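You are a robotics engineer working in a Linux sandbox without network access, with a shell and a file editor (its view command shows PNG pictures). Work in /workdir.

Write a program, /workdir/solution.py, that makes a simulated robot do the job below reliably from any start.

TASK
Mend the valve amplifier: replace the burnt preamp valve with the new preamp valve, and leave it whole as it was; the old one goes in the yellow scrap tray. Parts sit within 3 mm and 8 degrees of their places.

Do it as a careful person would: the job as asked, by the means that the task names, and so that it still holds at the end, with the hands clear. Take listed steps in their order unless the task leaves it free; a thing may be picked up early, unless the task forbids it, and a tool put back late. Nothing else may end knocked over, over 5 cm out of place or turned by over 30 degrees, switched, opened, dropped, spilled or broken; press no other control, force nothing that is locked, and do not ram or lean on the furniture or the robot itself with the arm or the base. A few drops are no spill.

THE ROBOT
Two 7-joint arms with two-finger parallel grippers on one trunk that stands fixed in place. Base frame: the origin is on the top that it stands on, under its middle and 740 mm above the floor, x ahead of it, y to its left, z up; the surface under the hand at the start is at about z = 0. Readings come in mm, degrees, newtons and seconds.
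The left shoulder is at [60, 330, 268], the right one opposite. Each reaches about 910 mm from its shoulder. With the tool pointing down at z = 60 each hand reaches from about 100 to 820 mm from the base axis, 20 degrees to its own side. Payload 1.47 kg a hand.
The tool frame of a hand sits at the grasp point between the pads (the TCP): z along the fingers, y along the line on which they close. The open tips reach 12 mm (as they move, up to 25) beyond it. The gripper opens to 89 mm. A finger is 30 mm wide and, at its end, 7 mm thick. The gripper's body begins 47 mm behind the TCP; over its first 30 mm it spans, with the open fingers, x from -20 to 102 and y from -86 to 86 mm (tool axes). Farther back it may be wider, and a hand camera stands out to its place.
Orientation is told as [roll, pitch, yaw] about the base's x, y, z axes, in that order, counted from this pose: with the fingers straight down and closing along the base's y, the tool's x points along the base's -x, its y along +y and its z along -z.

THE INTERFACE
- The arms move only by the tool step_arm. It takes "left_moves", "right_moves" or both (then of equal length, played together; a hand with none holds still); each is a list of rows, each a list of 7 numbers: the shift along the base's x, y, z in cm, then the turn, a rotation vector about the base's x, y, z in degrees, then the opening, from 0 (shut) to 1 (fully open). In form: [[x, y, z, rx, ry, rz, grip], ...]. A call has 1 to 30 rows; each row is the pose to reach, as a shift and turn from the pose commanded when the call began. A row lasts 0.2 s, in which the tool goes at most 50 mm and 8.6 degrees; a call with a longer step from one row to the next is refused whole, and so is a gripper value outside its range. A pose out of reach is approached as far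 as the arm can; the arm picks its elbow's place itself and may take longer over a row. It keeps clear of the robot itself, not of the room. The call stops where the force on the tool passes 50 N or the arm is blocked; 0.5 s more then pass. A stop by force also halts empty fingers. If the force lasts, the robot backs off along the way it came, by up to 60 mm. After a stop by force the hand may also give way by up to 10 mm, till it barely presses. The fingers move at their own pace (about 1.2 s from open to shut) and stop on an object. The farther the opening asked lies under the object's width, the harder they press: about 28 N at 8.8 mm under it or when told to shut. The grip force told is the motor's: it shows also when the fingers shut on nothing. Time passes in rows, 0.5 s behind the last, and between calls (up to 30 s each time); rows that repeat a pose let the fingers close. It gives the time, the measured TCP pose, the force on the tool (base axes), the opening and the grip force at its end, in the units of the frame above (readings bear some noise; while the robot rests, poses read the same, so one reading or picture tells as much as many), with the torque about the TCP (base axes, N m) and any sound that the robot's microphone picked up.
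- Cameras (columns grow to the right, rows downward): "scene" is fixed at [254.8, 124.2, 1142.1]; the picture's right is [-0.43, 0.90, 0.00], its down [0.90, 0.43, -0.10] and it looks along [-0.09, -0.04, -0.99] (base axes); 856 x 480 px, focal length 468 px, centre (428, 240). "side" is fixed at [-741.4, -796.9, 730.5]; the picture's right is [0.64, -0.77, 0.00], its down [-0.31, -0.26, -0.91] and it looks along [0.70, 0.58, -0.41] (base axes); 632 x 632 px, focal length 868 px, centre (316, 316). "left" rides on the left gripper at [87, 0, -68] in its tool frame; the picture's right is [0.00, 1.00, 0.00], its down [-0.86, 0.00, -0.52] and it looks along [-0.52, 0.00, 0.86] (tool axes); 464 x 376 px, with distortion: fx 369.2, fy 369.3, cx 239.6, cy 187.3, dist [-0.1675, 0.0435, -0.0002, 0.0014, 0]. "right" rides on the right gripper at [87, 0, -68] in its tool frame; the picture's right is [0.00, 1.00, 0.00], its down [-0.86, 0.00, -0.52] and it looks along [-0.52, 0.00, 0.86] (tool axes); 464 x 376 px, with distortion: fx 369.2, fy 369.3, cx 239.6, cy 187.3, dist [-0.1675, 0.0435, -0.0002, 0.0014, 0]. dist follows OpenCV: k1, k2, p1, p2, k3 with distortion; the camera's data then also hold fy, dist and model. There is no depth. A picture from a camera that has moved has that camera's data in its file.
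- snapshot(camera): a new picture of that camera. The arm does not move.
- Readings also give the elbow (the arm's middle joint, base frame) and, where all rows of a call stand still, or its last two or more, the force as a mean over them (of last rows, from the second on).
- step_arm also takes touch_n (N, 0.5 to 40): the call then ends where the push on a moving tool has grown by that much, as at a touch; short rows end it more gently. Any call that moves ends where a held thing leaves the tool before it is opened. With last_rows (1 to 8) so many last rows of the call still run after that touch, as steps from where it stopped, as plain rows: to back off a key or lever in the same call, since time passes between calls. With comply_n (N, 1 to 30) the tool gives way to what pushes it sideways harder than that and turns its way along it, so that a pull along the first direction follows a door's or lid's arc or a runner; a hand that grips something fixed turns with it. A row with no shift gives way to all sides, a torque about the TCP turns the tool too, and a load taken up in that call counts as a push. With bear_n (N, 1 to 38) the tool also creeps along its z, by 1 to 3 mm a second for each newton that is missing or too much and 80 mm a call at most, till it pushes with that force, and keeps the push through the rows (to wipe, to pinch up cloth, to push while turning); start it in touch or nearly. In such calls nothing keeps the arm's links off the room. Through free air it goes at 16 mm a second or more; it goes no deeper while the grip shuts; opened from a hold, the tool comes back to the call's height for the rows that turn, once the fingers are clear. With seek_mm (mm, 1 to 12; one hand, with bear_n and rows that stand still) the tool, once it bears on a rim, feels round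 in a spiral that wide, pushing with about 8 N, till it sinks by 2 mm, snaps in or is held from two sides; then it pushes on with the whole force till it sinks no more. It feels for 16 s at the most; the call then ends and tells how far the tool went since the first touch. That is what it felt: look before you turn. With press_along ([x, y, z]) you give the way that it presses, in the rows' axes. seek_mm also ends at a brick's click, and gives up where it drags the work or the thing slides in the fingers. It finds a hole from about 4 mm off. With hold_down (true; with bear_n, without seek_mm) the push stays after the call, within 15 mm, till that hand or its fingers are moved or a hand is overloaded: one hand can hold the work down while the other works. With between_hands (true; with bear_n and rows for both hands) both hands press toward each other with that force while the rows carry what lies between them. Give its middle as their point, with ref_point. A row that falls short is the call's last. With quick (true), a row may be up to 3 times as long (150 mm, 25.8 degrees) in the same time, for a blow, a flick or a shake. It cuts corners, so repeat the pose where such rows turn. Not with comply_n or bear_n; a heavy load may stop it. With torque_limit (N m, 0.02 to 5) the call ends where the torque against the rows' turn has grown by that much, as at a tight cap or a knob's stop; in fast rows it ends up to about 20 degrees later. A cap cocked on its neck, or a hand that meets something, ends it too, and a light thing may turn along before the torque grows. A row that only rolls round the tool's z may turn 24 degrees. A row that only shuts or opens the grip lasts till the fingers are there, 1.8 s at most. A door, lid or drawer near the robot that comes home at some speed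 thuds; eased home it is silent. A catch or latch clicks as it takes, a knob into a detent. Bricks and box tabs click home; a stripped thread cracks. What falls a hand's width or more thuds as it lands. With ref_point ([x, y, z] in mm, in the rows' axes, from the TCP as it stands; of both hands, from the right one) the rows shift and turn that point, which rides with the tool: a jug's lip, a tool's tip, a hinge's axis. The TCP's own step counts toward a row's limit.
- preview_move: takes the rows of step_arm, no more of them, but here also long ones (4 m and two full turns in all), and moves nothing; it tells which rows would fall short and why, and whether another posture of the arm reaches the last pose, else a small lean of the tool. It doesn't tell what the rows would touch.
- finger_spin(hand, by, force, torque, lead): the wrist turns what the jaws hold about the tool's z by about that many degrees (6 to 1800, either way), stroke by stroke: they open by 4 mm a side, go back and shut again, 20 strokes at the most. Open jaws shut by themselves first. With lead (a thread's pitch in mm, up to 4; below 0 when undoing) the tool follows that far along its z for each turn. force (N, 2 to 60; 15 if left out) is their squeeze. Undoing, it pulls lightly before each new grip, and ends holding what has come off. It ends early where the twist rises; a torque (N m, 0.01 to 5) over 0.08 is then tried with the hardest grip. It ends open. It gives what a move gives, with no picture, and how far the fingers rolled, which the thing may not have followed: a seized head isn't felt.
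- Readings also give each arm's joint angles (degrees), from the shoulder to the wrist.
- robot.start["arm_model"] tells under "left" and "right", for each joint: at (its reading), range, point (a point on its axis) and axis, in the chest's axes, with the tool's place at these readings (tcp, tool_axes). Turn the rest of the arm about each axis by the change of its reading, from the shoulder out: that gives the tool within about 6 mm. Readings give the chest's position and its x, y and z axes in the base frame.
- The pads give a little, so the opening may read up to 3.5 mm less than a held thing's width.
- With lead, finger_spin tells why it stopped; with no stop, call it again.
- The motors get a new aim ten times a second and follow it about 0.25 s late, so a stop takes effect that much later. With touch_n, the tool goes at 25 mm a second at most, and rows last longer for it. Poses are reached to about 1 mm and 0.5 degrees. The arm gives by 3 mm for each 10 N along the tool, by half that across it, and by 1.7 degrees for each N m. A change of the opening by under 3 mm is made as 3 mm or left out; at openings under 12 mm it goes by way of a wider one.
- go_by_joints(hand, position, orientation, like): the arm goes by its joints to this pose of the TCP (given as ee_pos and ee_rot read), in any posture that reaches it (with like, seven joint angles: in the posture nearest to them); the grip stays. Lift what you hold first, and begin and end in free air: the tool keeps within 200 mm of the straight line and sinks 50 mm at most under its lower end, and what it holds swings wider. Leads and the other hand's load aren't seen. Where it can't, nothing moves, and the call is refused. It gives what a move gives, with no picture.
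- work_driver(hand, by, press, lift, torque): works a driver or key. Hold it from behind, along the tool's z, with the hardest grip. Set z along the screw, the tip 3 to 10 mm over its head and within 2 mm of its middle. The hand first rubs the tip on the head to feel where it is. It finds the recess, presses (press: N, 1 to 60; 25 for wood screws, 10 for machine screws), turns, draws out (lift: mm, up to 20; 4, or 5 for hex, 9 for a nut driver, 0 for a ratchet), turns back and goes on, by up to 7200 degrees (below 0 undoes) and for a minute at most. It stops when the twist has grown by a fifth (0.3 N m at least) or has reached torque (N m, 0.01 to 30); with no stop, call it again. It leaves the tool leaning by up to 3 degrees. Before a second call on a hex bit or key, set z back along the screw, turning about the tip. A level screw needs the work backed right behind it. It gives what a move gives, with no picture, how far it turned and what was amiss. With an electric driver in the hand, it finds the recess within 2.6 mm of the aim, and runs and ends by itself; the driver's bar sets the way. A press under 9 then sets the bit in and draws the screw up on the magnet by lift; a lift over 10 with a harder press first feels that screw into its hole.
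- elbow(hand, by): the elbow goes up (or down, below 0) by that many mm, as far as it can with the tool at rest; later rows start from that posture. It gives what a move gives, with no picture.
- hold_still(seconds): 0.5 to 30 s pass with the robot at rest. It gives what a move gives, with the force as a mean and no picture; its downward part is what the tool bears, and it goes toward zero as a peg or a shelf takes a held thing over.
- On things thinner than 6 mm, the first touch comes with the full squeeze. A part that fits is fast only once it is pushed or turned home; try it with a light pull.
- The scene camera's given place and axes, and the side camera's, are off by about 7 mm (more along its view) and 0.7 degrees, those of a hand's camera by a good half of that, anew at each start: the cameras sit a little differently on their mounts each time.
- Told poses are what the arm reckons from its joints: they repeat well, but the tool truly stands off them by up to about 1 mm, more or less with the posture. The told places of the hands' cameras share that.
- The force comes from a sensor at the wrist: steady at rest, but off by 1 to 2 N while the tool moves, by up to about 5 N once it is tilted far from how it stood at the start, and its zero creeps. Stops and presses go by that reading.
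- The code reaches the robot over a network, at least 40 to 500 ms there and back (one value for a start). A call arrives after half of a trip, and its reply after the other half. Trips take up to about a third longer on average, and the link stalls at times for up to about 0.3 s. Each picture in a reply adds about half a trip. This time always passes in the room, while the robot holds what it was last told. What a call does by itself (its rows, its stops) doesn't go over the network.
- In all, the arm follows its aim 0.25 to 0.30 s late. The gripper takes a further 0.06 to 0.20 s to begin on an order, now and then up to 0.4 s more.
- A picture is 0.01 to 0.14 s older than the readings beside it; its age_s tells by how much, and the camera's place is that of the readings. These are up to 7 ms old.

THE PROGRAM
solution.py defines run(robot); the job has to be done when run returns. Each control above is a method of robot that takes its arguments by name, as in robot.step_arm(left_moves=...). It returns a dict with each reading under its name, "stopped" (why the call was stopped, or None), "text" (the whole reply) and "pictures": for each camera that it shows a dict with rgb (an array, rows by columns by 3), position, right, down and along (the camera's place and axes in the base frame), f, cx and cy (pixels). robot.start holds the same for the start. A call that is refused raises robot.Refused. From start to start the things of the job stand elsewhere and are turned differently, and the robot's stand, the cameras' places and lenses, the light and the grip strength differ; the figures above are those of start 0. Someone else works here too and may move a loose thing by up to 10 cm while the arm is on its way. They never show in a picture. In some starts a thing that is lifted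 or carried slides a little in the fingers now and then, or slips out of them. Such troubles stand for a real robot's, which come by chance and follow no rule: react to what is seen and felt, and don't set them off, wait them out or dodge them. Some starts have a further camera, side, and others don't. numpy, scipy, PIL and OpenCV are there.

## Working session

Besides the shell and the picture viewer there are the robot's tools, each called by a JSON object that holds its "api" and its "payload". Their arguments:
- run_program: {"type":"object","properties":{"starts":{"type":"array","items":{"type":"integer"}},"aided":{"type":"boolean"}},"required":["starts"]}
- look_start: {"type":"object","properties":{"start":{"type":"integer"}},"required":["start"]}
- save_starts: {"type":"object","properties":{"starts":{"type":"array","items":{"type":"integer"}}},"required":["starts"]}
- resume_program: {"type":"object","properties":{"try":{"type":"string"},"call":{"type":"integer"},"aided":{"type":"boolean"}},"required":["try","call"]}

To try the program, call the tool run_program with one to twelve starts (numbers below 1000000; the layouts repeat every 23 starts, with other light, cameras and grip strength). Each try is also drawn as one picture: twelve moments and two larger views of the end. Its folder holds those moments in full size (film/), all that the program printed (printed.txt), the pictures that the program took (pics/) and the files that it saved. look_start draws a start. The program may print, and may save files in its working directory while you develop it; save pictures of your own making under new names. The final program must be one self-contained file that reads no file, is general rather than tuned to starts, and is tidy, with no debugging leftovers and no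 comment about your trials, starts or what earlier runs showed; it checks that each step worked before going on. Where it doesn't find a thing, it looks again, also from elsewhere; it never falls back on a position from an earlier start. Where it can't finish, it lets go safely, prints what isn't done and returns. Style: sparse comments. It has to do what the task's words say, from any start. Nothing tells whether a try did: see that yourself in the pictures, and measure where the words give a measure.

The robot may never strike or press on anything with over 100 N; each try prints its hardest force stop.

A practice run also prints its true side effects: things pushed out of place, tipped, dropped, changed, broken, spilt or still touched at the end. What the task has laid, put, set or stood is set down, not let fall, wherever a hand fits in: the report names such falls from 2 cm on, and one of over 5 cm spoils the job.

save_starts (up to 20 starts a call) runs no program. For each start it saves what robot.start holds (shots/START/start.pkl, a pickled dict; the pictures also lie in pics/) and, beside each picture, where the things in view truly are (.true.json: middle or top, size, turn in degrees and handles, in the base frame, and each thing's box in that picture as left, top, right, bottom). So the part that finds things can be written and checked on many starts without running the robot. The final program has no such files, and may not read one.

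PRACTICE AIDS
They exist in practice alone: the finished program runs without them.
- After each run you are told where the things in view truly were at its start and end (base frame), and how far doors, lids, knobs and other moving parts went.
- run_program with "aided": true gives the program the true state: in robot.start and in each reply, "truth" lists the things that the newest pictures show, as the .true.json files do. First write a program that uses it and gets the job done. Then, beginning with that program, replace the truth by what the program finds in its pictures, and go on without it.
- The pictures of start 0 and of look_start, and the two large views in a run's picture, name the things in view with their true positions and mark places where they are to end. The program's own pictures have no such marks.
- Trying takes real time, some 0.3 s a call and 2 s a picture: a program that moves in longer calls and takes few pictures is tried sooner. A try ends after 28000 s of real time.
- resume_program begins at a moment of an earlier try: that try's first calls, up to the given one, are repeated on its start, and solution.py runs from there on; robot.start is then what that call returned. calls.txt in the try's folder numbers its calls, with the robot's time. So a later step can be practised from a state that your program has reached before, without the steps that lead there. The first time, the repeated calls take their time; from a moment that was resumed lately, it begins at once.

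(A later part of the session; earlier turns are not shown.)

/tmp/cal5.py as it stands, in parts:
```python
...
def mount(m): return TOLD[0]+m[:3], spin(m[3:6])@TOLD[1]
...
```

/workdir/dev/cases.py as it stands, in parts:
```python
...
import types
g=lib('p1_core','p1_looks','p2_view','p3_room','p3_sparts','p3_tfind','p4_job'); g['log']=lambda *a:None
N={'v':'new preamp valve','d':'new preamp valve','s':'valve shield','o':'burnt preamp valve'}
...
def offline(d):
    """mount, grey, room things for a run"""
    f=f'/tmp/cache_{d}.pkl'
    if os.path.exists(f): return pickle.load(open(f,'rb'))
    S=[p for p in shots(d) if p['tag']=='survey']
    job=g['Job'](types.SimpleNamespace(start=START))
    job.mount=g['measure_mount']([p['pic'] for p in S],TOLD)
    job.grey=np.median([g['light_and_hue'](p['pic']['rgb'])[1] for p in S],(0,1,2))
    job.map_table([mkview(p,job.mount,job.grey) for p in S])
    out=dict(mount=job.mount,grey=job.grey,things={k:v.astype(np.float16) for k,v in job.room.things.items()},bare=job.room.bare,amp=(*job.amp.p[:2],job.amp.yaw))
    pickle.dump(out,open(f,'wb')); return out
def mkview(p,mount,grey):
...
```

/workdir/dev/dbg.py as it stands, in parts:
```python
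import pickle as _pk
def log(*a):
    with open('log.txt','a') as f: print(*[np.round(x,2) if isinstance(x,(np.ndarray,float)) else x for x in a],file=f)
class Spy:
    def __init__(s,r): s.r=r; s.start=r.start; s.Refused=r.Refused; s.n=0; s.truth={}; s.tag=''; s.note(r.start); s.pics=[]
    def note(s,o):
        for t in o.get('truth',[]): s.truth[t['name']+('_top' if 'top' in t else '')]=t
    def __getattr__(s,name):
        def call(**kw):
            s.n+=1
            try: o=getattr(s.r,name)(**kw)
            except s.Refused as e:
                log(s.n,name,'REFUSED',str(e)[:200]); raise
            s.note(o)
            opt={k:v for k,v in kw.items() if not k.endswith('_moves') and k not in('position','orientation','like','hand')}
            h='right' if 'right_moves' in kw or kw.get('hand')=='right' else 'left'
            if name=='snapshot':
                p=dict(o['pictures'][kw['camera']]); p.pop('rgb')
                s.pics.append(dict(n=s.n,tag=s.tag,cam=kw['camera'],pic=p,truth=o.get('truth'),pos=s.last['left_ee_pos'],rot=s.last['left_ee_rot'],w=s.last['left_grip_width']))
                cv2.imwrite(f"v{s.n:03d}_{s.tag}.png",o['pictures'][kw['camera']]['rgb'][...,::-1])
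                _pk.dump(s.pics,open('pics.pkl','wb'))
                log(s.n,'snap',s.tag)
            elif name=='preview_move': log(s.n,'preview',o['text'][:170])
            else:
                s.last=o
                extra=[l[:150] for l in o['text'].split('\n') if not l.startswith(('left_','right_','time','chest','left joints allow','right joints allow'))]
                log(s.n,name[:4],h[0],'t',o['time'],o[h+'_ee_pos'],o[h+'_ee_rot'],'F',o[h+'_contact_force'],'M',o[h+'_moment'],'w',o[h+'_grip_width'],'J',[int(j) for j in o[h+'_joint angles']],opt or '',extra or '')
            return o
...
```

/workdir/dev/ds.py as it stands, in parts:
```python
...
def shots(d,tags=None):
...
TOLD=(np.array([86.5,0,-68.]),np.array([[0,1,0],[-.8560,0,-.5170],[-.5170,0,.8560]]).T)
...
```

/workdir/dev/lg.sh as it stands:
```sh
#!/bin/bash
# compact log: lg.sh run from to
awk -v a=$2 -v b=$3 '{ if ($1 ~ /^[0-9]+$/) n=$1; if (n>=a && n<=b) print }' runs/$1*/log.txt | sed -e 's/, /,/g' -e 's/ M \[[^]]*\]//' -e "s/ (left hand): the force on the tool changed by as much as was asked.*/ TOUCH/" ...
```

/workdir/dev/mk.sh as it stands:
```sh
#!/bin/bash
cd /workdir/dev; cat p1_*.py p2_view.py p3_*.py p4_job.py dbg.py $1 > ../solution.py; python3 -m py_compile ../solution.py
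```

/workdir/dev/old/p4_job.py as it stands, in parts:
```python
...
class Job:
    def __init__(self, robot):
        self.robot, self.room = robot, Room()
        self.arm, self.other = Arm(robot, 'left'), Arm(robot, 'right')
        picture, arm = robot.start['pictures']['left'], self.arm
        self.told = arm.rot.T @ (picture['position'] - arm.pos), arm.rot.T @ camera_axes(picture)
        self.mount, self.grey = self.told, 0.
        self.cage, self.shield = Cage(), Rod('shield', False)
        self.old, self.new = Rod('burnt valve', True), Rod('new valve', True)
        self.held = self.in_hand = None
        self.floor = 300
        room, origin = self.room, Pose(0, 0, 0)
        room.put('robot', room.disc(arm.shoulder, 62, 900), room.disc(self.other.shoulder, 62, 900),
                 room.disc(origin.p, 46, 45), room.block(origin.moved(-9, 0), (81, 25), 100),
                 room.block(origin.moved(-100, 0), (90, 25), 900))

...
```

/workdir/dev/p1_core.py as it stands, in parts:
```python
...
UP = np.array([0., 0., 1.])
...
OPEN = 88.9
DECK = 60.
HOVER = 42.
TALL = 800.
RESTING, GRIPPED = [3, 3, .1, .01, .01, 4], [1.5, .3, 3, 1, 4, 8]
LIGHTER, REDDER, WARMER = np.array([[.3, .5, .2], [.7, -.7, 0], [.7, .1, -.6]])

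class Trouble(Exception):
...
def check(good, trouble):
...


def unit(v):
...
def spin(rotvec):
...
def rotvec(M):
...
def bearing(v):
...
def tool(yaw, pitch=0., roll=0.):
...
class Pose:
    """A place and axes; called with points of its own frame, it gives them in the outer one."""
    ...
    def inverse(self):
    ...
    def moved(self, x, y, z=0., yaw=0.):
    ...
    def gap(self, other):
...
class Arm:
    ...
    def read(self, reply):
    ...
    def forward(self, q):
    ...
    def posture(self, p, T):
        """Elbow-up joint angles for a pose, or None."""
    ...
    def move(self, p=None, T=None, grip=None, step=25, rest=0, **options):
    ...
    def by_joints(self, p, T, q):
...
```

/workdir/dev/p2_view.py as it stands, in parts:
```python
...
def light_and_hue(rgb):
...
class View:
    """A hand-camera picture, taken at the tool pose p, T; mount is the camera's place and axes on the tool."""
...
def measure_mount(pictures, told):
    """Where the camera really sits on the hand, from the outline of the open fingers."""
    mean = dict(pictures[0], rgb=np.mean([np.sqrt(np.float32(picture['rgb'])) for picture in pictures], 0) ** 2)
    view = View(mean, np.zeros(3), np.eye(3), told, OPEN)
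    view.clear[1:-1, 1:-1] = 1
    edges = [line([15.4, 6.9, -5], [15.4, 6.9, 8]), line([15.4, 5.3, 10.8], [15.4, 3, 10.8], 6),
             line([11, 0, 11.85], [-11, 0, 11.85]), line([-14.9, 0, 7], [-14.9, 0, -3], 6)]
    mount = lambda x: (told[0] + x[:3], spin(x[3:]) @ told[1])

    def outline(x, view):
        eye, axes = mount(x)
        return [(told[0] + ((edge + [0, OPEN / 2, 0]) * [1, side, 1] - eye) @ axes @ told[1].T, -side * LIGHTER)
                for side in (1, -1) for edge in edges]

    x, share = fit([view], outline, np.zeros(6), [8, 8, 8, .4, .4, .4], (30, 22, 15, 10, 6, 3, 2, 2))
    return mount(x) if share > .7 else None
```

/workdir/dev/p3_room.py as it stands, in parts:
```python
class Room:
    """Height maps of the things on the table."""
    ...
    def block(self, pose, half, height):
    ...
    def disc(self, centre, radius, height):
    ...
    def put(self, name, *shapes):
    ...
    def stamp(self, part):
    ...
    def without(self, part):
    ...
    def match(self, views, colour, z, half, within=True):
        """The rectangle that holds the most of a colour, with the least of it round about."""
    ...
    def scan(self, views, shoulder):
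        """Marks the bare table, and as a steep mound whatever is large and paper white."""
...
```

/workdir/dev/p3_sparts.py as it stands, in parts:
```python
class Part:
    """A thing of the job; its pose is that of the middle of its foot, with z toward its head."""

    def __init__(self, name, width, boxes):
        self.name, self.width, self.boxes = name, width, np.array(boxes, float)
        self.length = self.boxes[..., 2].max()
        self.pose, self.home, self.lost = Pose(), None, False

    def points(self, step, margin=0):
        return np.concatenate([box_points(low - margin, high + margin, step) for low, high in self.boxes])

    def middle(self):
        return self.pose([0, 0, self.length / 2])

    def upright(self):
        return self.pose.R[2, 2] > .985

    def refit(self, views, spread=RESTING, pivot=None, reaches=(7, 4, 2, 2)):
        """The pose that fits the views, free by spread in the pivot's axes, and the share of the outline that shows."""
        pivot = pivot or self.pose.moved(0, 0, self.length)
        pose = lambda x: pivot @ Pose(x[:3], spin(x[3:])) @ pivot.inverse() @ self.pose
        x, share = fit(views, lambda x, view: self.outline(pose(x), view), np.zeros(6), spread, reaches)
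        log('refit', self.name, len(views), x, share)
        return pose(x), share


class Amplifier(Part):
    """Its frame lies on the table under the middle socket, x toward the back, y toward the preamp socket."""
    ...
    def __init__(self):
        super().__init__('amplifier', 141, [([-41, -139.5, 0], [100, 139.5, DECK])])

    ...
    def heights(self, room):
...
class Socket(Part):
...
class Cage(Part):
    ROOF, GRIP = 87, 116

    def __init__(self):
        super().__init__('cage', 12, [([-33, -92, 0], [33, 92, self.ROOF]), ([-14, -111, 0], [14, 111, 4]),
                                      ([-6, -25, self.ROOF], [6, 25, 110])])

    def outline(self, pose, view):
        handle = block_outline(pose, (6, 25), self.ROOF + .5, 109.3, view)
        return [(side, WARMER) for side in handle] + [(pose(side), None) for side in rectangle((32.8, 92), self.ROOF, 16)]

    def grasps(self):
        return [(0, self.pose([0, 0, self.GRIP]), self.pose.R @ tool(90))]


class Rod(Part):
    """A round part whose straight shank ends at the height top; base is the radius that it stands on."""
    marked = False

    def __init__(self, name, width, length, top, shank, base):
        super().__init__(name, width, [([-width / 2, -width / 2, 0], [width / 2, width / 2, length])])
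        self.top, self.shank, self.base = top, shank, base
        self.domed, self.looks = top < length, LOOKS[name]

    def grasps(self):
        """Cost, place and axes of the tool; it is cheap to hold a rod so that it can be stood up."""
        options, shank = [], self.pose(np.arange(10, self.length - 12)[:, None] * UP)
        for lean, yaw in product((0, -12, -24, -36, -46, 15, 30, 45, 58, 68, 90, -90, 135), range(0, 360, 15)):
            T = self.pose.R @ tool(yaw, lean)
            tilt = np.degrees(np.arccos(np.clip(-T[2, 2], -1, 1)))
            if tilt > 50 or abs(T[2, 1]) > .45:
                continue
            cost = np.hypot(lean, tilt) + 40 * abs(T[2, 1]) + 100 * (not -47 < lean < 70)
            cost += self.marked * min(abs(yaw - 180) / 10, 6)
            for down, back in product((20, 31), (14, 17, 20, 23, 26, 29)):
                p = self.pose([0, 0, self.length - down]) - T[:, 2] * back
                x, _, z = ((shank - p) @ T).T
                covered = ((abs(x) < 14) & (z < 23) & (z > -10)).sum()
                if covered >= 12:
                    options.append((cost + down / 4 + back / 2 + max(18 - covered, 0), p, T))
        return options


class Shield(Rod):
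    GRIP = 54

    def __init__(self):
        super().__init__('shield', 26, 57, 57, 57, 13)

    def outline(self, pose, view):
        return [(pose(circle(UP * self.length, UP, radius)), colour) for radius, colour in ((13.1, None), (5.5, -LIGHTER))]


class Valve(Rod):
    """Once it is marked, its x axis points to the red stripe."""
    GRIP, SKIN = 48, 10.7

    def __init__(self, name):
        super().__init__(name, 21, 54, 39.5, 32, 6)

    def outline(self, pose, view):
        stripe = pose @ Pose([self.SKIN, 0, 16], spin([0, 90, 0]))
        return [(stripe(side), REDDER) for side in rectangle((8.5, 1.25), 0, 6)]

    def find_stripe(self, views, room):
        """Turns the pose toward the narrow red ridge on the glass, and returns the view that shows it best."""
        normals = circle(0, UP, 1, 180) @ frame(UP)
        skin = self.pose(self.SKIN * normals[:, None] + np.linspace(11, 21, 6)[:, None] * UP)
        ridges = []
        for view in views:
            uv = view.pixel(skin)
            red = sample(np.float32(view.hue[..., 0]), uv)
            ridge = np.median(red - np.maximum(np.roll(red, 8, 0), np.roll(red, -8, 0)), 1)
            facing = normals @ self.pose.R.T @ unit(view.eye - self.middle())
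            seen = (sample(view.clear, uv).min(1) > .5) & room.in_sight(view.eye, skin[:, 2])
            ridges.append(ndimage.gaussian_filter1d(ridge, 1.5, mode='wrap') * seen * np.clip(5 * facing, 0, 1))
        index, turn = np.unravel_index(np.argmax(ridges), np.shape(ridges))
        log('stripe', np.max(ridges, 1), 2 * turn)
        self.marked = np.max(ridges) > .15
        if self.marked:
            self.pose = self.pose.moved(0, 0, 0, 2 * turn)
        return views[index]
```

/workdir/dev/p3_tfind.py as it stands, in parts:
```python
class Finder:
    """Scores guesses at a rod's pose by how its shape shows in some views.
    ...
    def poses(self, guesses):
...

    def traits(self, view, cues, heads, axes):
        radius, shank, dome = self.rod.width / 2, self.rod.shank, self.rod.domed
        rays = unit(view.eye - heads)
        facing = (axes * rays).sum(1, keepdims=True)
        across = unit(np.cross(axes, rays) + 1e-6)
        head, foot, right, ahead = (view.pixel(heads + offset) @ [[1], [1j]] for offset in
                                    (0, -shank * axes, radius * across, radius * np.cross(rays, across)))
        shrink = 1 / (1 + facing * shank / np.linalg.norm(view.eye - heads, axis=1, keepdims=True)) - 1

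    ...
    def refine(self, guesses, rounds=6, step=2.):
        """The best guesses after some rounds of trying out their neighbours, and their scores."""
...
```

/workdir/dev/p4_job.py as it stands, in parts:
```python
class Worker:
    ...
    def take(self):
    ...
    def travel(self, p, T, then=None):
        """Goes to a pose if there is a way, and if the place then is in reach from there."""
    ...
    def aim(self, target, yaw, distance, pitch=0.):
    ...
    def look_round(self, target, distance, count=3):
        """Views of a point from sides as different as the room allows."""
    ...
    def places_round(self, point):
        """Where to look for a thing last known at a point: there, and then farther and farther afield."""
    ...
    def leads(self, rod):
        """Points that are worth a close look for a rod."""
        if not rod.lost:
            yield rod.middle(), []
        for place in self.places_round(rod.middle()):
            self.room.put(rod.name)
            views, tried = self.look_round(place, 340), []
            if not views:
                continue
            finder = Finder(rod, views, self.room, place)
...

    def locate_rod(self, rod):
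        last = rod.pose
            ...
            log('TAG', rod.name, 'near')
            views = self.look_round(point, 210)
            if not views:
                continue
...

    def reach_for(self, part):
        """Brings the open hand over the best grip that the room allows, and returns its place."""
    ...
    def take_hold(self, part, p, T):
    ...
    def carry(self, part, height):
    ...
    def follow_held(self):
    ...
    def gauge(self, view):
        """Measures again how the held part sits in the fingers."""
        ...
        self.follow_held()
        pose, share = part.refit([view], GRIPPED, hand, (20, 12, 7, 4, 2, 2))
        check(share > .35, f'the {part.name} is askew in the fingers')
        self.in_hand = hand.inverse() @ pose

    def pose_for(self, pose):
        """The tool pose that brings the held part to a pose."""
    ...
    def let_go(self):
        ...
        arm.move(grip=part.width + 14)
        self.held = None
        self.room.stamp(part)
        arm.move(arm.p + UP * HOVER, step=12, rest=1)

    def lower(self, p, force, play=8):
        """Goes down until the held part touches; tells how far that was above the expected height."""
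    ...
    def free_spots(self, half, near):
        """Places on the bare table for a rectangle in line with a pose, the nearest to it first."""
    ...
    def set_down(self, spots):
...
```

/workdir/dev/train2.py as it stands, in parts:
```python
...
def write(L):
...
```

View /tmp/m1.png

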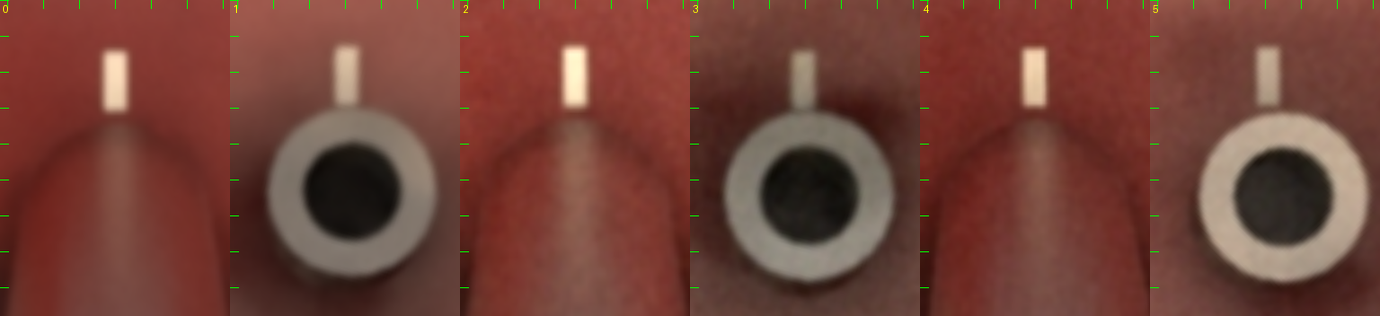

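```bash
cd /workdir/dev && cat > p5_steps.py <<'E'


class Job(Worker):
    def __init__(self, robot):
        super().__init__(robot)
        self.amp, self.socket, self.cage, self.shield = Amplifier(), Socket(), Cage(), Shield()
        self.old, self.new = Valve('burnt valve'), Valve('new valve')
        self.tray, self.shots = None, []

    def survey(self):
        arm, shift = self.arm, 15 * len(self.shots)
        if not self.shots:
            for q in np.array([[100., -30, -100, 95, 0, 70, -90], [150, -10, -168, 80, 0, 75, -90]]):
                self.other.by_joints(*self.other.forward(q)[:2], q)
        arm.move(arm.p + UP * max(400 - arm.p[2], 0), grip=OPEN)
        log('TAG', 'survey')
        for x, y in ((230, 470), (230, 100), (210, -200)):
            p, T = self.aim(np.array([x + shift, y, 0.]), 180 - shift / 2, 560, 20)
            q = arm.posture(p, T)
            if (q is not None and arm.by_joints(p, T, q)) or self.travel(p, T):
                self.shots.append(self.take())
        check(self.shots, 'the table is out of view')
        self.map_table()

    def map_table(self):
        room, pictures = self.room, [shot[0] for shot in self.shots]
        self.mount = measure_mount(pictures, self.told)
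        self.grey = np.median([light_and_hue(picture['rgb'])[1] for picture in pictures], (0, 1, 2))
        views = [View(*shot, self.mount, OPEN, self.grey) for shot in self.shots]
        check(self.find_amp(views), 'the amplifier is not to be seen')
        check(self.find_tray(views), 'the scrap tray is not to be seen')
        score, board = room.match(views, 'green', 12, (44, 39))
        log('board', score, board.p)
        if score > .3:
            room.put('board', room.block(board, (50, 45), 12), room.disc(board.p, 20, 21))
        self.new.pose, self.new.lost = board if score > .3 else self.amp.pose.moved(0, -220), True
        self.cage.pose = self.amp.pose.moved(0, 0, DECK)
        room.stamp(self.cage)
        room.scan(views, self.arm.shoulder)
        self.floor = 65

    def find_amp(self, views):
        amp, fits = Amplifier(), []
        score, chassis = self.room.match(views, 'red', 50, (72, 142))
        for turn in (0, 180):
            amp.pose = chassis.moved(0, 0, 0, turn).moved(-amp.BACK, 0)
            fits.append(amp.refit(views, [10, 10, .01, .01, .01, 4], reaches=(12, 8, 5, 3, 2)))
        pose, share = max(fits, key=lambda found: found[1])
        log('amp', score, pose.p, share)
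        if score > .3 and share > .3 and pose.gap(self.amp.pose) > 8:
            self.place_amp(pose)
        return score > .3 and share > .3

    def place_amp(self, pose):
        self.amp.pose, self.socket.pose = pose, pose.moved(0, self.amp.SOCKET, DECK)
        self.room.put('amplifier', *self.amp.heights(self.room))

    def find_tray(self, views):
        room = self.room
        score, tray = room.match(views, 'yellow', 18, (65, 50))
        log('tray', score, tray.p, bearing(tray.R[:, 0]))
        if score > .6:
            self.tray = tray
            room.put('tray', room.block(tray, (66, 51), 26) - room.block(tray, (55, 40), 22))
        return score > .6

    def locate_tray(self):
        for place in self.places_round(self.tray.p):
            log('TAG', 'tray')
            views = self.look_round(place, 360, 2)
            if views and self.find_tray(views):
                return
        raise Trouble('the scrap tray is nowhere to be seen')

    def locate_cage(self):
        cage, room, last = self.cage, self.room, self.cage.pose
        for place in self.places_round(cage.middle())[:4]:
            log('TAG', 'cage far')
            views = self.look_round(place * [1, 1, 0] + UP * 110, 380)
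            for level in (0, DECK) * bool(views):
                within = np.linalg.norm(room.xy - place[:2], axis=-1) < 200
                score, handle = room.match(views, 'wood', level + 104, (8, 26), within)
                cage.pose = handle.moved(0, 0, level, 180 * (handle.R[:, 0] @ last.R[:, 0] < 0))
                cage.pose, share = cage.refit(views, [6, 6, .1, .01, .01, 8], reaches=(14, 10, 7, 4, 2, 2))
                if score > .3 and share > .4:
                    cage.lost = False
                    return room.stamp(cage)
        cage.pose = last
        raise Trouble('the cage is not to be seen standing anywhere')

    def locate(self, part):
        if part is self.cage:
            return self.locate_cage()
        views = self.locate_rod(part, 4 if part is self.new else 3)
        if part is self.new and part.upright():
            part.find_stripe(views, self.room.without(part))

    def in_socket(self, part):
        return isinstance(part, Rod) and part.upright() and part.pose.gap(self.socket.pose) < 8

    def approach(self, part):
        """Brings the open hand over a part, and returns the place where it is to grip."""
        if not self.in_socket(part):
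            return self.reach_for(part)
        p = self.socket.pose([0, 0, part.GRIP + 2])
        self.arm.move(grip=part.width + 14)
        check(self.travel(p + HOVER * UP, self.socket.pose.R @ tool(0)), 'the socket is out of reach')
        return p

    def sight(self, part, view):
        """How a part has shifted from where it was thought to be, or None if it isn't there."""
        if isinstance(part, Valve) and self.in_socket(part):
            return Pose() if self.sight_socket(view) else None
        if isinstance(part, Valve) or not part.upright():
            finder = Finder(part, [view], self.room, part.middle())
            guesses, scores = finder.refine(finder.guess(part.pose).repeat(6, 0), 4, 1.2)
            shift = finder.pose(guesses[0]).p - part.pose.p
            log('sight', shift, scores[0])
            return Pose(shift * part.upright()) if scores[0] > -3 else None
        pose, share = part.refit([view], part.RESTING, reaches=(20, 12, 7, 4, 2, 2))
        return pose @ part.pose.inverse() if share > .6 else None

    def sight_socket(self, view):
        pose, share = self.socket.refit([view], self.socket.RESTING, reaches=(12, 7, 4, 2, 2))
        if share > .5 and self.socket.empty:
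            self.socket.pose = pose
        return share > .5 and pose.gap(self.socket.pose) < 3

    def pick(self, part):
        arm = self.arm
        for _ in range(3):
            if part.lost or (part is self.new and not self.in_socket(part)):
                self.locate(part)
            p = self.approach(part)
            log('TAG', part.name, 'over')
            shift = self.sight(part, self.view())
            if shift:
                part.pose = shift @ part.pose
                break
            self.lose(part)
        check(shift, f'the {part.name} is not where it was seen')
        part.lost, seated = True, self.in_socket(part)
        if seated and part is self.shield:
            self.socket.pose = Pose(part.pose.p, self.socket.pose.R)
        self.take_hold(part, shift(p), shift.R @ arm.T)
        self.settle(part)
        self.carry(part, 100 if part is self.cage else 66 if seated else 30)

    def lose(self, part):
        part.lost = True
        self.arm.move(self.arm.p + UP * 60)
        if part.pose.p[2] > DECK - 5:
            self.recheck_amp()

    def recheck_amp(self):
        log('TAG', 'amp')
        views = self.look_round(self.amp.pose([30, 0, DECK]), 450)
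        check(views and self.find_amp(views), 'the amplifier is not to be seen')

    def settle(self, part):
        """Works out where the closed fingers have brought a part that still rests on its place."""
        hand = Pose(self.arm.pos, self.arm.T)
        if isinstance(part, Rod):
            local = hand.inverse() @ part.pose
            axis = unit(local.R[:, 2] * [1, 0, 1])
            part.pose = hand @ Pose(local([0, 0, 30]) * [1, 0, 1], spin(np.degrees(np.cross(local.R[:, 2], axis))) @ local.R)
            part.pose = part.pose.moved(0, 0, -30)
        if part is self.old or hand.R[:, 2] @ part.pose.R[:, 2] > -.998:
            part.marked = False
            return
        log('TAG', part.name, 'grip')
        view = self.view()
        if part is self.new and not part.find_stripe([view], Room()):
            return
        pose, share = part.refit([view], part.GRIPPED, Pose(part.pose([0, 0, part.length]), hand.R), (12, 7, 4, 2, 2))
        check(share > .3 or part is self.new, f'the {part.name} is not between the fingers as it should be')
        part.pose, part.marked = pose, share > .5

    def park(self):
        part, at = self.held, self.amp.pose.moved
        half, near = {self.cage: ((45, 123), at(60, 400)), self.shield: ((30, 30), at(120, 200))}.get(part, ((40, 40), at(150, -190)))
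        self.set_down(self.free_spots(half, near))

    def press_home(self, home, clear, force):
        """Lowers the held part from the height clear onto its home, pushes it in and lets go."""
        arm, part = self.arm, self.held
        p, T = self.pose_for(home)
        arm.move(p + UP * clear, T, step=8, rest=2)
        above = self.lower(p, 4)
        if above > 13:
            arm.move(rest=8, bear_n=6, seek_mm=3)
            above = self.lower(np.r_[arm.p[:2], p[2]], 4)
        check(abs(above) < 13, f'the {part.name} does not go onto its place')
        arm.move(rest=10, bear_n=force)
        if 'snap' not in arm.text and arm.pos[2] > p[2] + 2:
            arm.move(rest=8, bear_n=force, seek_mm=3)
        arm.move(arm.p + UP * force / 4, rest=1)
        check(arm.width > part.width - 3, f'the {part.name} slipped out')
        self.in_hand = Pose(arm.pos, arm.T).inverse() @ home
        self.let_go()
        log('TAG', part.name, 'home')
        view = self.view()
        if part is self.new:
            arm.move(T=self.socket.pose.R @ tool(0), rest=1)
            view = self.view()
            part.find_stripe([view], Room())
        part.pose, share = part.refit([view], part.SEATED)
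        off = home.inverse() @ part.pose
        log('off', off.p, bearing(off.R[:, 0]), share)
        check(share > .5 and off.gap(Pose()) < 2.5 and abs(bearing(off.R[:, 0])) < 5, f'the {part.name} does not sit right')

    def take_cage_off(self):
        cage = self.cage
        if not cage.lost:
            log('TAG', 'cage round')
            pose, share = cage.refit(self.look_round(cage.pose([0, 0, cage.ROOF]), 220), cage.RESTING, reaches=(12, 7, 4, 2, 2))
            cage.lost = share < .4
        if cage.lost:
            self.locate_cage()
        else:
            cage.pose = pose
        if cage.pose.gap(self.amp.pose.moved(0, 0, DECK)) < 12:
            self.place_amp(cage.pose.moved(0, 0, -DECK))
        self.pick(cage)
        self.shield.pose = self.socket.pose
        self.room.stamp(self.shield)
        self.park()

    def take_shield_off(self):
        self.old.pose = self.socket.pose.moved(0, 0, 2)
        self.room.stamp(self.old)
        self.pick(self.shield)
        self.park()

    def scrap_old_valve(self):
        old = self.old
        self.pick(old)
        self.socket.empty = True
        self.locate_tray()
        self.set_down(self.tray.moved(x, y, 4) for x, y in ((0, 0), (25, 0), (-25, 0)))
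        views = self.locate_rod(old, 2)
        self.locate_tray()
        check((abs(self.tray.inverse()(old.middle())) < [60, 45, 40]).all(), 'the burnt valve is not in the tray')

    def keyed(self):
        """Whether the new valve is held straight, with its stripe toward the camera."""
        return self.new.marked and abs(bearing(self.in_hand.R[:, 0])) < 30

    def fit_new_valve(self):
        valve = self.new
        for _ in range(4):
            self.pick(valve)
            if self.keyed():
                break
            self.park()
        check(self.held, 'the new valve could not be taken with its stripe in view')
        home = lambda: self.socket.pose.moved(0, 0, 2, 180)
        check(self.travel(*self.pose_for(home().moved(0, 0, 42))), 'the socket is out of reach')
        log('TAG', 'socket')
        view = self.view()
        check(self.sight_socket(view), 'the socket is not where it was')
        self.follow_held()
        check(valve.find_stripe([view], Room()), 'the stripe has turned out of view')
        self.in_hand = Pose(self.arm.pos, self.arm.T).inverse() @ valve.pose
        self.gauge(view)
        check(self.keyed(), 'the new valve has turned in the fingers')
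        self.press_home(home(), 16, 18)
        self.socket.empty = False

    def put_shield_on(self):
        self.pick(self.shield)
        for _ in range(3):
            if self.in_hand.R[2, 2] < -.998:
                break
            self.park()
            self.pick(self.shield)
        home = Pose(self.socket.pose.p, self.socket.pose.R @ tool(0) @ self.in_hand.R)
        home.R = spin([0, 0, bearing(home.R[:, 0])])
        check(self.travel(*self.pose_for(home.moved(0, 0, 72))), 'the socket is out of reach')
        log('TAG', 'shield up')
        view = self.view()
        check(self.sight_socket(view), 'the socket is not where it was')
        self.gauge(view)
        self.press_home(home, 66, 14)

    def put_cage_on(self):
        self.pick(self.cage)
        home = self.amp.pose.moved(0, 0, DECK)
        check(self.travel(*self.pose_for(home.moved(0, 0, 100))), 'the amplifier is out of reach')
        log('TAG', 'cage up')
        self.gauge(self.view())
        self.press_home(home, 90, 14)

    def recover(self):
        """After trouble: notes where a dropped part should lie, sets a held one down, and frees the hand."""
        arm, part = self.arm, self.held
        if part and arm.width < part.width - 3:
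            self.held, part.lost = None, True
            part.pose = Pose(arm.pos * [1, 1, 0], self.amp.pose.R)
        elif not part and arm.grip == 0:
            arm.move(grip=arm.width + 14)
        arm.move(arm.p + UP * np.clip(260 - arm.p[2], 0, 100), step=10)
        if self.held:
            self.park()

    def attempt(self, step, tries=4):
        for _ in range(tries):
            try:
                self.recover() if self.troubled else None
                self.troubled = False
                step()
                return True
            except (Trouble, self.robot.Refused) as trouble:
                print(f'Trouble: {trouble}.')
                log('TROUBLE', trouble)
                self.troubled = True
        return False

    def withdraw(self):
        arm = self.arm
        if self.troubled:
            self.attempt(lambda: None, 2)
        if self.held:
            self.lower(arm.p * [1, 1, 0], 3)
            self.let_go()
        arm.move(arm.p + UP * max(320 - arm.p[2], 0))


def run(robot):
    robot = Spy(robot)
    job = Job(robot)
    log_job(job)
    job.troubled = False
    steps = [(job.survey, 'find the amplifier'), (job.take_cage_off, 'take the cage off'),
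             (job.take_shield_off, 'take the shield off'), (job.scrap_old_valve, 'put the burnt valve in the scrap tray'),
             (job.fit_new_valve, 'fit the new valve'), (job.put_shield_on, 'put the shield back'),
             (job.put_cage_on, 'put the cage back')]
    while steps and job.attempt(steps[0][0]):
        steps.pop(0)
    job.withdraw()
    print('Not done: ' + ', '.join(words for _, words in steps) + '.' if steps else 'The amplifier is mended.')
E
python3 - <<'E'
def sub(f,*pairs):
    s=open(f).read()
    for a,b in zip(pairs[::2],pairs[1::2]):
        assert a in s,(f,a); s=s.replace(a,b)
    open(f,'w').write(s)
sub('p1_core.py',"RESTING, GRIPPED = [3, 3, .1, .01, .01, 4], [1.5, .3, 3, 1, 4, 8]\n","")
sub('p2_view.py',"    return mount(x) if share > .7 else None","    check(share > .7, 'the fingers are not to be seen')\n    return mount(x)")
sub('p3_sparts.py',
'''    """A thing of the job; its pose is that of the middle of its foot, with z toward its head."""
''','''    """A thing of the job; its pose is that of the middle of its foot, with z toward its head."""
    # How far it may be off (mm along, degrees about x, y, z): where it rests, once gripped, after a carry, at home.
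    RESTING, GRIPPED, CARRIED, SEATED = [3, 3, 0, 0, 0, 0], [2, .3, 0, 0, 0, 0], [1.5, .3, 3, 1, 4, 0], [.4, .4, 4, 0, 0, 0]
''',
"self.pose, self.home, self.lost = Pose(), None, False","self.pose, self.lost, self.marked = Pose(), False, False",
"def refit(self, views, spread=RESTING,","def refit(self, views, spread,",
"np.zeros(6), spread, reaches)","np.zeros(6), np.add(spread, .01), reaches)",
"    ROOF, GRIP = 87, 116\n","    ROOF, GRIP = 87, 116\n    RESTING, GRIPPED, CARRIED, SEATED = [3, 3, 0, 0, 0, 4], [2, .3, 0, 0, 0, 1], [1.5, .3, 3, 1, 4, 8], [.4, .4, 4, 0, 0, 2]\n",
"    marked = False\n\n    def __init__(self, name, width, length, top","\n    def __init__(self, name, width, length, top",
"    GRIP = 54\n","    GRIP = 52\n",
"    GRIP, SKIN = 48, 10.7\n","    GRIP, SKIN = 48, 10.7\n    GRIPPED, CARRIED, SEATED = [2, 0, 0, 0, 0, 6], [0, 0, 3, 0, 0, 6], [0, 0, 4, 0, 0, 6]\n",
"and returns the view that shows it best","if the views show one",
"        index, turn = np.unravel_index(np.argmax(ridges), np.shape(ridges))\n","        turn = np.max(ridges, 0).argmax()\n",
"        return views[index]","        return self.marked")
sub('p3_tfind.py','''    def traits(self''','''    def guess(self, pose):
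        head, axis = pose([0, 0, self.rod.top]), pose.R[:, 2]
        guess = np.array([[*head[:2], 0, bearing(axis), np.degrees(np.arccos(np.clip(axis[2], -1, 1)))]])
        guess[0, 4] = 0 if guess[0, 4] < 10 else 90 if guess[0, 4] > 82 else guess[0, 4]
        guess[0, 2] = head[2] - self.poses(guess)[0][0, 2]
        return guess

    def traits(self''')
sub('p4_job.py',"def locate_rod(self, rod):","def locate_rod(self, rod, count):","views = self.look_round(point, 210)","views = self.look_round(point, 210, count)",
"            views, tried = self.look_round(place, 340), []","            log('TAG', rod.name, 'far')\n            views, tried = self.look_round(place, 340), []",
'''        pose, share = part.refit([view], GRIPPED, hand, (20, 12, 7, 4, 2, 2))
        check(share > .35, f'the {part.name} is askew in the fingers')
        self.in_hand = hand.inverse() @ pose
''','''        pose, share = part.refit([view], part.CARRIED, Pose(part.pose([0, 0, part.length]), hand.R), (20, 12, 7, 4, 2, 2))
        check(share > .35, f'the {part.name} is askew in the fingers')
        if isinstance(part, Valve) or pose.gap(part.pose) > 4 or np.linalg.norm(rotvec(pose.R @ part.pose.R.T)) > 2:
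            self.in_hand = hand.inverse() @ pose
''',
"        self.held = None\n        self.room.stamp(part)","        self.held, part.lost = None, False\n        self.room.stamp(part)")
sub('mk.sh','p4_job.py','p4_job.py p5_steps.py')
sub('cases.py',"'p4_job')","'p4_job','p5_steps')",
'''    job.mount=g['measure_mount']([p['pic'] for p in S],TOLD)
    job.grey=np.median([g['light_and_hue'](p['pic']['rgb'])[1] for p in S],(0,1,2))
    job.map_table([mkview(p,job.mount,job.grey) for p in S])
''','''    job.shots=[(p['pic'],np.array(p['pos'],float),g['camera_axes'](p['pic'])@TOLD[1].T) for p in S]; job.told=TOLD; job.map_table()
''',",amp=(*job.amp.p[:2],job.amp.yaw))",")")
sub('dbg.py',"def log(*a):\n","_D={}\ndef log(*a):\n    if a[0]=='TAG': _D['spy'].tag='_'.join(a[1:]).replace(' ','_'); return\n    if a[0] in('found','sight','off','refit','TROUBLE','stripe'): a=a+tuple(_truth(a))\n",
"s.note(r.start); s.pics=[]","s.note(r.start); s.pics=[]; s.last=r.start; _D['spy']=s",
"elif name=='preview_move': log(s.n,'preview',o['text'][:170])","elif name=='preview_move':\n                if 'every row is in reach' not in o['text']: log(s.n,'preview',o['text'][:120])")
open('dbg.py','a').write('''
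NAMES={'cage':'valve cage','shield':'valve shield','burnt':'burnt preamp valve','new':'new preamp valve','socket':'new preamp valve'}
def _truth(a):
    s=_D['spy']; t=s.truth.get(NAMES.get(s.tag.split('_')[0]))
    return ['| T',t['centre'],t['yaw'],t['tilt']] if t else []
def log_job(job):
    _D['job']=job
    if 'hook' in globals(): hook(job)
''')
E
./mk.sh ""
```

```text
(no output)
```

{"api": "run_program", "payload": {"starts": [1], "aided": true}}

```text
start 1: the program ran to its end; ended at 304 s after 265 calls; force stops 0; side effects: none; picture: runs/015_start1/film.png
truly, at the start (base frame, mm): new preamp valve middle [131.0, -202.0, 39.0], turned -113.0 degrees; valve cage middle [135.0, 20.0, 115.0], turned -90.0 degrees; yellow scrap tray top [265.0, -332.0, 4.0], turned 90.0 degrees; amplifier leaflet middle [460.0, 141.0, 133.0], turned -88.0 degrees; valve amplifier middle [158.0, 20.0, 59.0], turned -90.0 degrees; yellow scrap tray middle [265.0, -332.0, 13.0], turned -90.0 degrees; blue mini plug middle [374.0, -152.0, 5.0], turned 90.0 degrees; blue mini plug middle [374.0, -258.0, 5.0], turned 90.0 degrees; blue mini plug middle [374.0, -292.0, 5.0], turned 90.0 degrees; blue mini plug middle [374.0, -222.0, 5.0], turned 90.0 degrees; blue mini plug middle [374.0, -328.0, 5.0], turned 90.0 degrees; blue mini plug middle [374.0, -188.0, 5.0], turned 90.0 degrees
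truly, at the end (base frame, mm): new preamp valve middle [135.0, 76.0, 89.0], turned -89.0 degrees; power valve middle [135.0, 20.0, 100.0], turned -90.0 degrees; rectifier valve middle [135.0, -36.0, 96.0], turned -90.0 degrees; valve shield middle [267.0, 250.0, 29.0], turned -30.0 degrees; valve cage middle [237.0, 453.0, 55.0], turned -90.0 degrees; burnt preamp valve middle [264.0, -330.0, 31.0], turned -128.0 degrees; yellow scrap tray top [265.0, -332.0, 4.0], turned 90.0 degrees; amplifier leaflet middle [460.0, 141.0, 133.0], turned -88.0 degrees; valve amplifier middle [158.0, 20.0, 59.0], turned -90.0 degrees; red mini plug middle [374.0, 512.0, 5.0], turned 90.0 degrees; red mini plug middle [374.0, 548.0, 5.0], turned 90.0 degrees
Trouble: the fingers met something over the shield.
Trouble: the fingers met something over the shield.
Trouble: the fingers met something over the shield.
Trouble: the fingers met something over the shield.
Not done: put the shield back, put the cage back.
```

```bash
cd /workdir && sed -i 's/if (n>=a && n<=b) print/if (n>=a \&\& n<=b) print/' dev/lg.sh; dev/lg.sh 015 0 240 170 | grep -v ' snap ' | awk '!/^[0-9]+ [0-9.]+ / || /TOUCH|heard|bear|stop/' | cut -c1-230 | head -70; dev/lg.sh 015 195 225 200
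```

```text
1 go_b r t 2.4 [606.3,-378.1,326.2] [9.2,29.7,-91.6] F [0.9,-0.1,-0.6] w 88.8 J [99,-32,-98,94,-2,70,-88]  
2 go_b r t 4.4 [610.8,-516.6,408.9] [15.1,2.0,-108.2] F [-0.6,0.8,0.1] w 88.8 J [140,-10,-157,79,-2,75,-88]  
4 go_b l t 7.9 [279.4,470.5,455.4] [0.0,20.1,-179.8] F [0.0,0.7,-0.5] w 88.8 J [-35,-49,-4,123,8,90,-37]  
6 go_b l t 10.7 [279.7,100.0,455.1] [-0.2,20.2,179.8] F [-0.2,0.6,-0.1] w 88.8 J [50,-36,5,116,-13,88,53]  
8 go_b l t 12.9 [260.0,-199.4,455.7] [0.0,19.9,180.0] F [0.3,0.4,-0.2] w 88.8 J [79,20,-2,55,-18,98,73]  
refit amplifier 3 [-9.14  2.51 -0.    0.   -0.    1.86] 0.56
refit amplifier 3 [ 6.35 -5.11 -0.   -0.   -0.    2.45] 0.34
amp 0.55588394 [138.47  21.86  -0.  ] 0.56
tray 0.9584871 [ 267. -330.    0.] -2.0
board 0.59792465 [  93. -195.    0.]
refit cage 3 [-2.92 -1.46 -0.   -0.   -0.    0.05] 0.6 | T [135.0,20.0,115.0] -90.0 0
refit cage 1 [-0.37 -0.62 -0.   -0.    0.    0.23] 0.8 | T [135.0,20.0,115.0] -90.0 0
25 33.8 [135.0,20.1,175.5] [0.0,0.0,90.1] F [-1.2,0.2,0.4] w 12.0 J [112,-31,-33,150,-20,58,3]  ['heard: pop']
refit cage 1 [-0.38 -0.1   0.    0.   -0.    0.26] 0.45 | T [135.0,20.0,115.0] -90.0 0
31 46.6 [236.6,452.6,115.6] [-0.1,0.1,90.1] F [-0.3,0.0,-2.2] w 12.0 J [31,-96,-63,167,-64,102,-70] {'touch_n': 2} ["stopped in row 7 TOUCH
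35 elbo l t 52.0 [236.5,452.8,157.6] [0.1,0.0,90.1] F [-0.2,0.4,0.3] w 39.5 J [13,-71,-44,165,-42,81,-86] {'by': 120} 
refit shield 1 [-0.85 -0.34  0.    0.    0.    0.  ] 1.0 | T [135.0,76.0,89.0] -90.0 0
refit shield 1 [ 0.32  0.01 -0.   -0.   -0.   -0.  ] 0.99 | T [135.0,76.0,89.0] -90.0 0
43 64.5 [134.5,77.1,179.9] [0.0,-0.1,0.0] F [-0.3,0.3,0.3] w 26.0 J [87,-41,-13,159,-9,61,-97]  ['heard: pop']
46 70.5 [266.9,250.0,54.2] [0.0,0.1,60.0] F [-0.7,0.4,0.9] w 26.0 J [45,-34,-35,176,-32,37,-78] {'touch_n': 2} ["stopped in row 8 TOUCH
refit socket 1 [-0.35  0.39  0.    0.   -0.   -0.  ] 0.8 | T [135.0,76.0,89.0] -90.0 0
56 86.1 [135.1,76.1,175.7] [0.1,-0.1,0.0] F [-0.5,0.3,0.4] w 21.2 J [88,-40,-14,159,-10,60,-97]  ['heard: pop']
57 preview left hand would fall short: row 16,17,18,19,20,21,22,23,24,25 (row 16: the arm would meet the other arm; short 
58 preview left hand would fall short: row 13,14,15,16,17,18,19,20,21,22 (row 13: the arm would meet the other arm; short 
59 preview left hand would fall short: row 15,16,17,18,19,20,21 (row 15: the arm would meet the other arm; short by 13.0 mm a
60 preview left hand would fall short: row 15,16,17,18,19,20,21 (row 15: the arm would meet the other arm; short by 3.0 mm an
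61 preview left hand would fall short: row 13,14,15,16,17,18,19,20,21,22,23 (row 13: the arm would meet the other arm; sh
62 preview left hand would fall short: row 13,14,15,16,17,18,19,20,21,22,23 (row 13: the arm would meet the other arm; sh
63 preview left hand would fall short: row 14,15,16,17,18,19,20,21,22,23 (row 14: the arm would meet the other arm; short 
64 preview left hand would fall short: row 19,20,21,22,23,24 (row 19: the arm is stretched; short by 13.0 mm and 1.0 degrees; 
65 preview left hand would fall short: row 19,20,21,22,23 (row 19: the arm is stretched; short by 19.0 mm and 3.0 degrees; no c
66 preview left hand would fall short: row 19,20,21,22,23,24 (row 19: the arm is stretched; short by 12.0 mm and 2.0 degrees; 
67 preview left hand would fall short: row 19,20,21,22,23,24 (row 19: the arm is stretched; short by 15.0 mm and 3.0 degrees; 
68 preview left hand would fall short: row 19,20,21,22,23,24 (row 19: the arm is stretched; short by 16.0 mm and 3.0 degrees; 
tray 0.8873535 [ 264. -330.    0.] 2.0
77 99.7 [264.0,-330.1,52.1] [0.0,0.0,-38.1] F [-0.5,0.2,1.1] w 21.2 J [80,57,-14,59,13,64,-151] {'touch_n': 2} ["stopped in row 8 TOUCH
found [ 263.95 -330.1     0.     -9.86    0.  ] 1.49 | T [264.0,-330.0,31.0] -128.0 0
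87 preview left hand would fall short: row 1,2,3,4,5,6,7 (row 1: the arm is stretched; short by 10.0 mm and 1.0 degrees; no c
88 preview left hand would fall short: row 1,2,3,4,5,6,7 (row 1: the arm is stretched; short by 17.0 mm and 1.0 degrees; no c
89 preview left hand would fall short: row 1,2,3,4,5,6,7,8 (row 1: the arm is stretched; short by 13.0 mm and 2.0 degrees; n
90 preview left hand would fall short: row 1,2,3,4,5,6,7,8,9 (row 1: the arm is stretched; short by 20.0 mm and 3.0 degrees
91 preview left hand would fall short: row 1,2,3,4,5,6,7 (row 1: the arm is stretched; short by 7.0 mm and 0.0 degrees; no cl
92 preview left hand would fall short: row 1,2,3,4,5,6,7 (row 1: the arm is stretched; short by 17.0 mm and 1.0 degrees; no c
93 preview left hand would fall short: row 1,2,3,4,5,6,7,8,9,10 (row 1: the arm is stretched; short by 7.0 mm and 1.0 degr
94 preview left hand would fall short: row 1,2,3,4,5,6,7,8,9,10 (row 1: the arm is stretched; short by 20.0 mm and 3.0 deg
95 preview left hand would fall short: row 2,3,4,5,6,7 (row 2: the arm is stretched; short by 41.0 mm and 0.0 degrees; no clea
96 preview left hand would fall short: row 1,2,3,4,5,6,7 (row 1: the arm is stretched; short by 16.0 mm and 0.0 degrees; no c
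97 preview left hand would fall short: row 1,2,3,4,5,6,7,8,9,10,11,12 (row 1: the arm is stretched; short by 4.0 mm and 
98 preview left hand would fall short: row 1,2,3,4,5,6,7,8,9,10,11,12 (row 1: the arm is stretched; short by 17.0 mm and
99 preview left hand would fall short: row 1,2,3,4,5,6 (row 1: the arm is stretched; short by 6.0 mm and 0.0 degrees; no clear
100 preview left hand would fall short: row 1,2,3,4,5,6 (row 1: the arm is stretched; short by 19.0 mm and 1.0 degrees; no clea
101 preview left hand would fall short: row 2,3,4,5,6,7,8,9,10,11,12,13,14 (row 2: the arm is stretched; short by 18.0 m
102 preview left hand would fall short: row 1,2,3,4,5,6,7,8,9,10,11,12,13,14 (row 1: the arm is stretched; short by 11.
tray 0.92119426 [ 264. -333.    0.] 2.0
113 preview left hand would fall short: row 2,3,4,5,6,7,8,9,10,11 (row 2: the arm would meet the other arm; short by 19.0 m
114 preview left hand would fall short: row 2,3,4,5,6,7,8,9,10,11,12,13,14 (row 2: the arm would meet the other arm; sho
115 preview left hand would fall short: row 7,8,9,10,11,12,13 (row 7: the arm would meet the other arm; short by 10.0 mm and 4
116 preview left hand would fall short: row 2,3,4,5,6,7,8,9,10,11,12,13 (row 2: the arm would meet the other arm; short b
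lead [ 131.22 -201.03   12.     -0.56    0.  ] 1.21
120 preview left hand would fall short: row 3,4,5,6,7,8,9,10,11,12,13,14,15,16,17,18,19,20,21 (row 3: the arm woul
121 preview left hand would fall short: row 3,4,5,6,7,8,9,10,11,12,13,14,15,16,17,18,19,20,21 (row 3: the arm woul
122 preview left hand would fall short: row 3,4,5,6,7,8,9,10,11,12,13,14,15,16,17,18,19,20,21,22,23 (row 3: the 
123 preview left hand would fall short: row 3,4,5,6,7,8,9,10,11,12,13,14,15,16,17,18,19,20,21,22,23 (row 3: the 
124 preview left hand would fall short: row 3,4,5,6,7,8,9,10,11,12,13,14,15,16,17,18,19 (row 3: the arm would meet t
125 preview left hand would fall short: row 3,4,5,6,7,8,9,10,11,12,13,14,15,16,17,18,19 (row 3: the arm would meet t
126 preview left hand would fall short: row 3,4,5,6,7,8,9,10,11,12,13,14,15,16,17,18,19,20 (row 3: the arm would me
127 preview left hand would fall short: row 3,4,5,6,7,8,9,10,11,12,13,14,15,16,17,18,19,20 (row 3: the arm would me
128 preview left hand would fall short: row 3,4,5,6,7,8,9,10,11,12,13,14,15,16,17 (row 3: the arm would meet the other
129 preview left hand would fall short: row 3,4,5,6,7,8,9,10,11,12,13,14,15,16,17 (row 3: the arm would meet the other
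130 preview left hand would fall short: row 3,4,5,6,7,8,9,10,11,12,13,14,15,16,17,18,19,20,21,22 (row 3: the arm 
195 snap shield_far
lead [268.72 252.22   0.   -11.85   0.  ] 3.06
197 202.6 [273.4,268.8,130.5] [-0.1,0.0,-119.9] F [0.0,0.0,0.3] w 55.5 J [10,-47,6,171,6,56,71]  
198 snap shield_near
200 206.1 [284.8,246.7,130.6] [-0.1,0.0,149.8] F [0.0,0.3,0.6] w 55.5 J [30,-42,-11,168,-9,53,-2]  
201 snap shield_near
203 209.9 [262.9,236.8,130.5] [-0.1,0.0,60.0] F [-0.2,0.5,0.7] w 55.5 J [49,-51,-28,170,-25,60,-75]  
204 snap shield_near
found [269.16 248.82   0.    11.02   0.  ] 2.75 | T [267.0,250.0,29.0] -30.0 0
205 215.2 [262.9,236.8,130.5] [-0.1,0.0,60.0] F [-0.2,0.2,0.4] w 43.5 J [49,-51,-28,170,-25,60,-75]  
207 219.0 [268.5,249.1,86.8] [-0.2,-0.1,153.5] F [-0.5,0.0,0.7] w 43.5 J [29,-39,-11,175,-10,44,2]  
208 snap shield_over
refit shield 1 [-1.57  0.15 -0.   -0.   -0.    0.  ] 0.73 | T [267.0,250.0,29.0] -30.0 0
209 220.2 [267.5,249.2,86.9] [-0.2,0.0,153.4] F [-0.5,0.5,0.6] w 43.5 J [29,-40,-11,175,-10,44,2]  
210 222.9 [267.2,249.9,44.7] [-0.2,-0.1,153.4] F [0.0,0.2,0.1] w 43.5 J [29,-27,-12,178,-11,29,2] {'touch_n': 4} 
TROUBLE the fingers met something over the shield | T [267.0,250.0,29.0] -30.0 0
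211 225.7 [267.5,250.2,145.1] [-0.2,0.0,153.4] F [-0.4,0.4,0.4] w 43.5 J [29,-49,-9,169,-8,60,1]  
212 226.9 [267.5,250.1,145.0] [-0.2,0.0,153.4] F [-0.3,0.4,0.5] w 55.5 J [29,-49,-9,169,-8,60,1]  
214 230.8 [285.4,329.8,243.5] [0.2,-0.1,-105.1] F [0.0,-0.1,0.5] w 55.5 J [-3,-53,2,155,2,77,72]  
215 snap shield_far
217 234.9 [340.1,211.6,243.1] [-0.2,-0.2,149.9] F [-0.2,0.0,0.6] w 55.5 J [30,-33,-6,144,-4,69,-3]  
218 snap shield_far
220 239.1 [211.7,189.8,243.2] [-0.2,-0.1,45.1] F [-0.1,0.2,0.8] w 55.5 J [61,-59,-13,156,-11,82,-78]  
221 snap shield_far
lead [268.05 249.78   0.    -7.45   0.  ] 2.22
223 243.9 [236.1,298.2,130.5] [0.1,0.1,35.1] F [0.2,0.3,0.9] w 55.5 J [44,-75,-37,175,-37,78,-103]  
224 snap shield_near
225 elbo l t 245.4 [236.1,298.1,130.5] [0.2,-0.1,35.1] F [-0.4,0.1,0.9] w 55.5 J [17,-64,-9,177,-9,67,-127] {'by': 120} ['left hand out of reach,approached as far as the arm can: row 1']
```

```bash
cd /workdir; cat > dev/ls.sh <<'E'
#!/bin/bash
# summary log
/workdir/dev/lg.sh $1 ${2:-0} ${3:-9999} 400 | grep -v ' snap \| preview \|go_b\|elbo' | awk '!/^[0-9]+ [0-9.]+ / || /TOUCH|heard|bear|stop|left the/' | sed -e 's/ J \[[^]]*\]//' -e 's/  */ /g' -e 's/-0\. /0 /g' -e 's/ 0\. / 0 /g'| cut -c1-${4:-200}
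E
chmod +x dev/ls.sh; dev/ls.sh 015 130 194
```

```text
found [ 131.82 -201.82 12. -21.68 0 ] 3.9 | T [131.0,-202.0,39.0] -113.0 0
stripe [0.67 0.5 0.26] 182 | T [131.0,-202.0,39.0] -113.0 0
sight [ 0.38 -0.19 0 ] 0.73 | T [131.0,-202.0,39.0] -113.0 0
stripe [0.96] 2 | T [131.0,-201.0,39.0] -113.0 0
refit new valve 1 [ 0.86 0 0 0 0 0.83] 0.92 | T [131.0,-201.0,39.0] -113.0 0
refit socket 1 [-0.59 -0.27 0 0 0. 0 ] 0.99 | T [135.0,76.0,131.0] -71.0 0
stripe [0.86] 20 | T [135.0,76.0,131.0] -71.0 0
refit new valve 1 [ 0 0. -0.34 0 0. 1.51] 0.93 | T [135.0,76.0,131.0] -71.0 0
170 161.6 [136.1,75.8,117.0] [0.0,0.0,-19.6] F [0.4,0.4,1.1] w 20.8 {'touch_n': 4} ["stopped in row 5 TOUCH
171 164.5 [135.9,75.4,109.2] [0.3,0.0,-19.6] F [1.4,8.2,16.4] w 20.8 {'bear_n': 18} ['heard: snap']
stripe [0.73] 0 | T [135.0,76.0,89.0] -89.0 0
refit new valve 1 [0 0 -0.05 0 0 0.02] 0.75 | T [135.0,76.0,89.0] -89.0 0
off [0 0 -0.05] 0.02 0.75 | T [135.0,76.0,89.0] -89.0 0
refit shield 1 [ 0.88 0.05 0 0 0 0 ] 0.83 | T [267.0,250.0,29.0] -30.0 0
TROUBLE the fingers met something over the shield | T [267.0,250.0,29.0] -30.0 0
```

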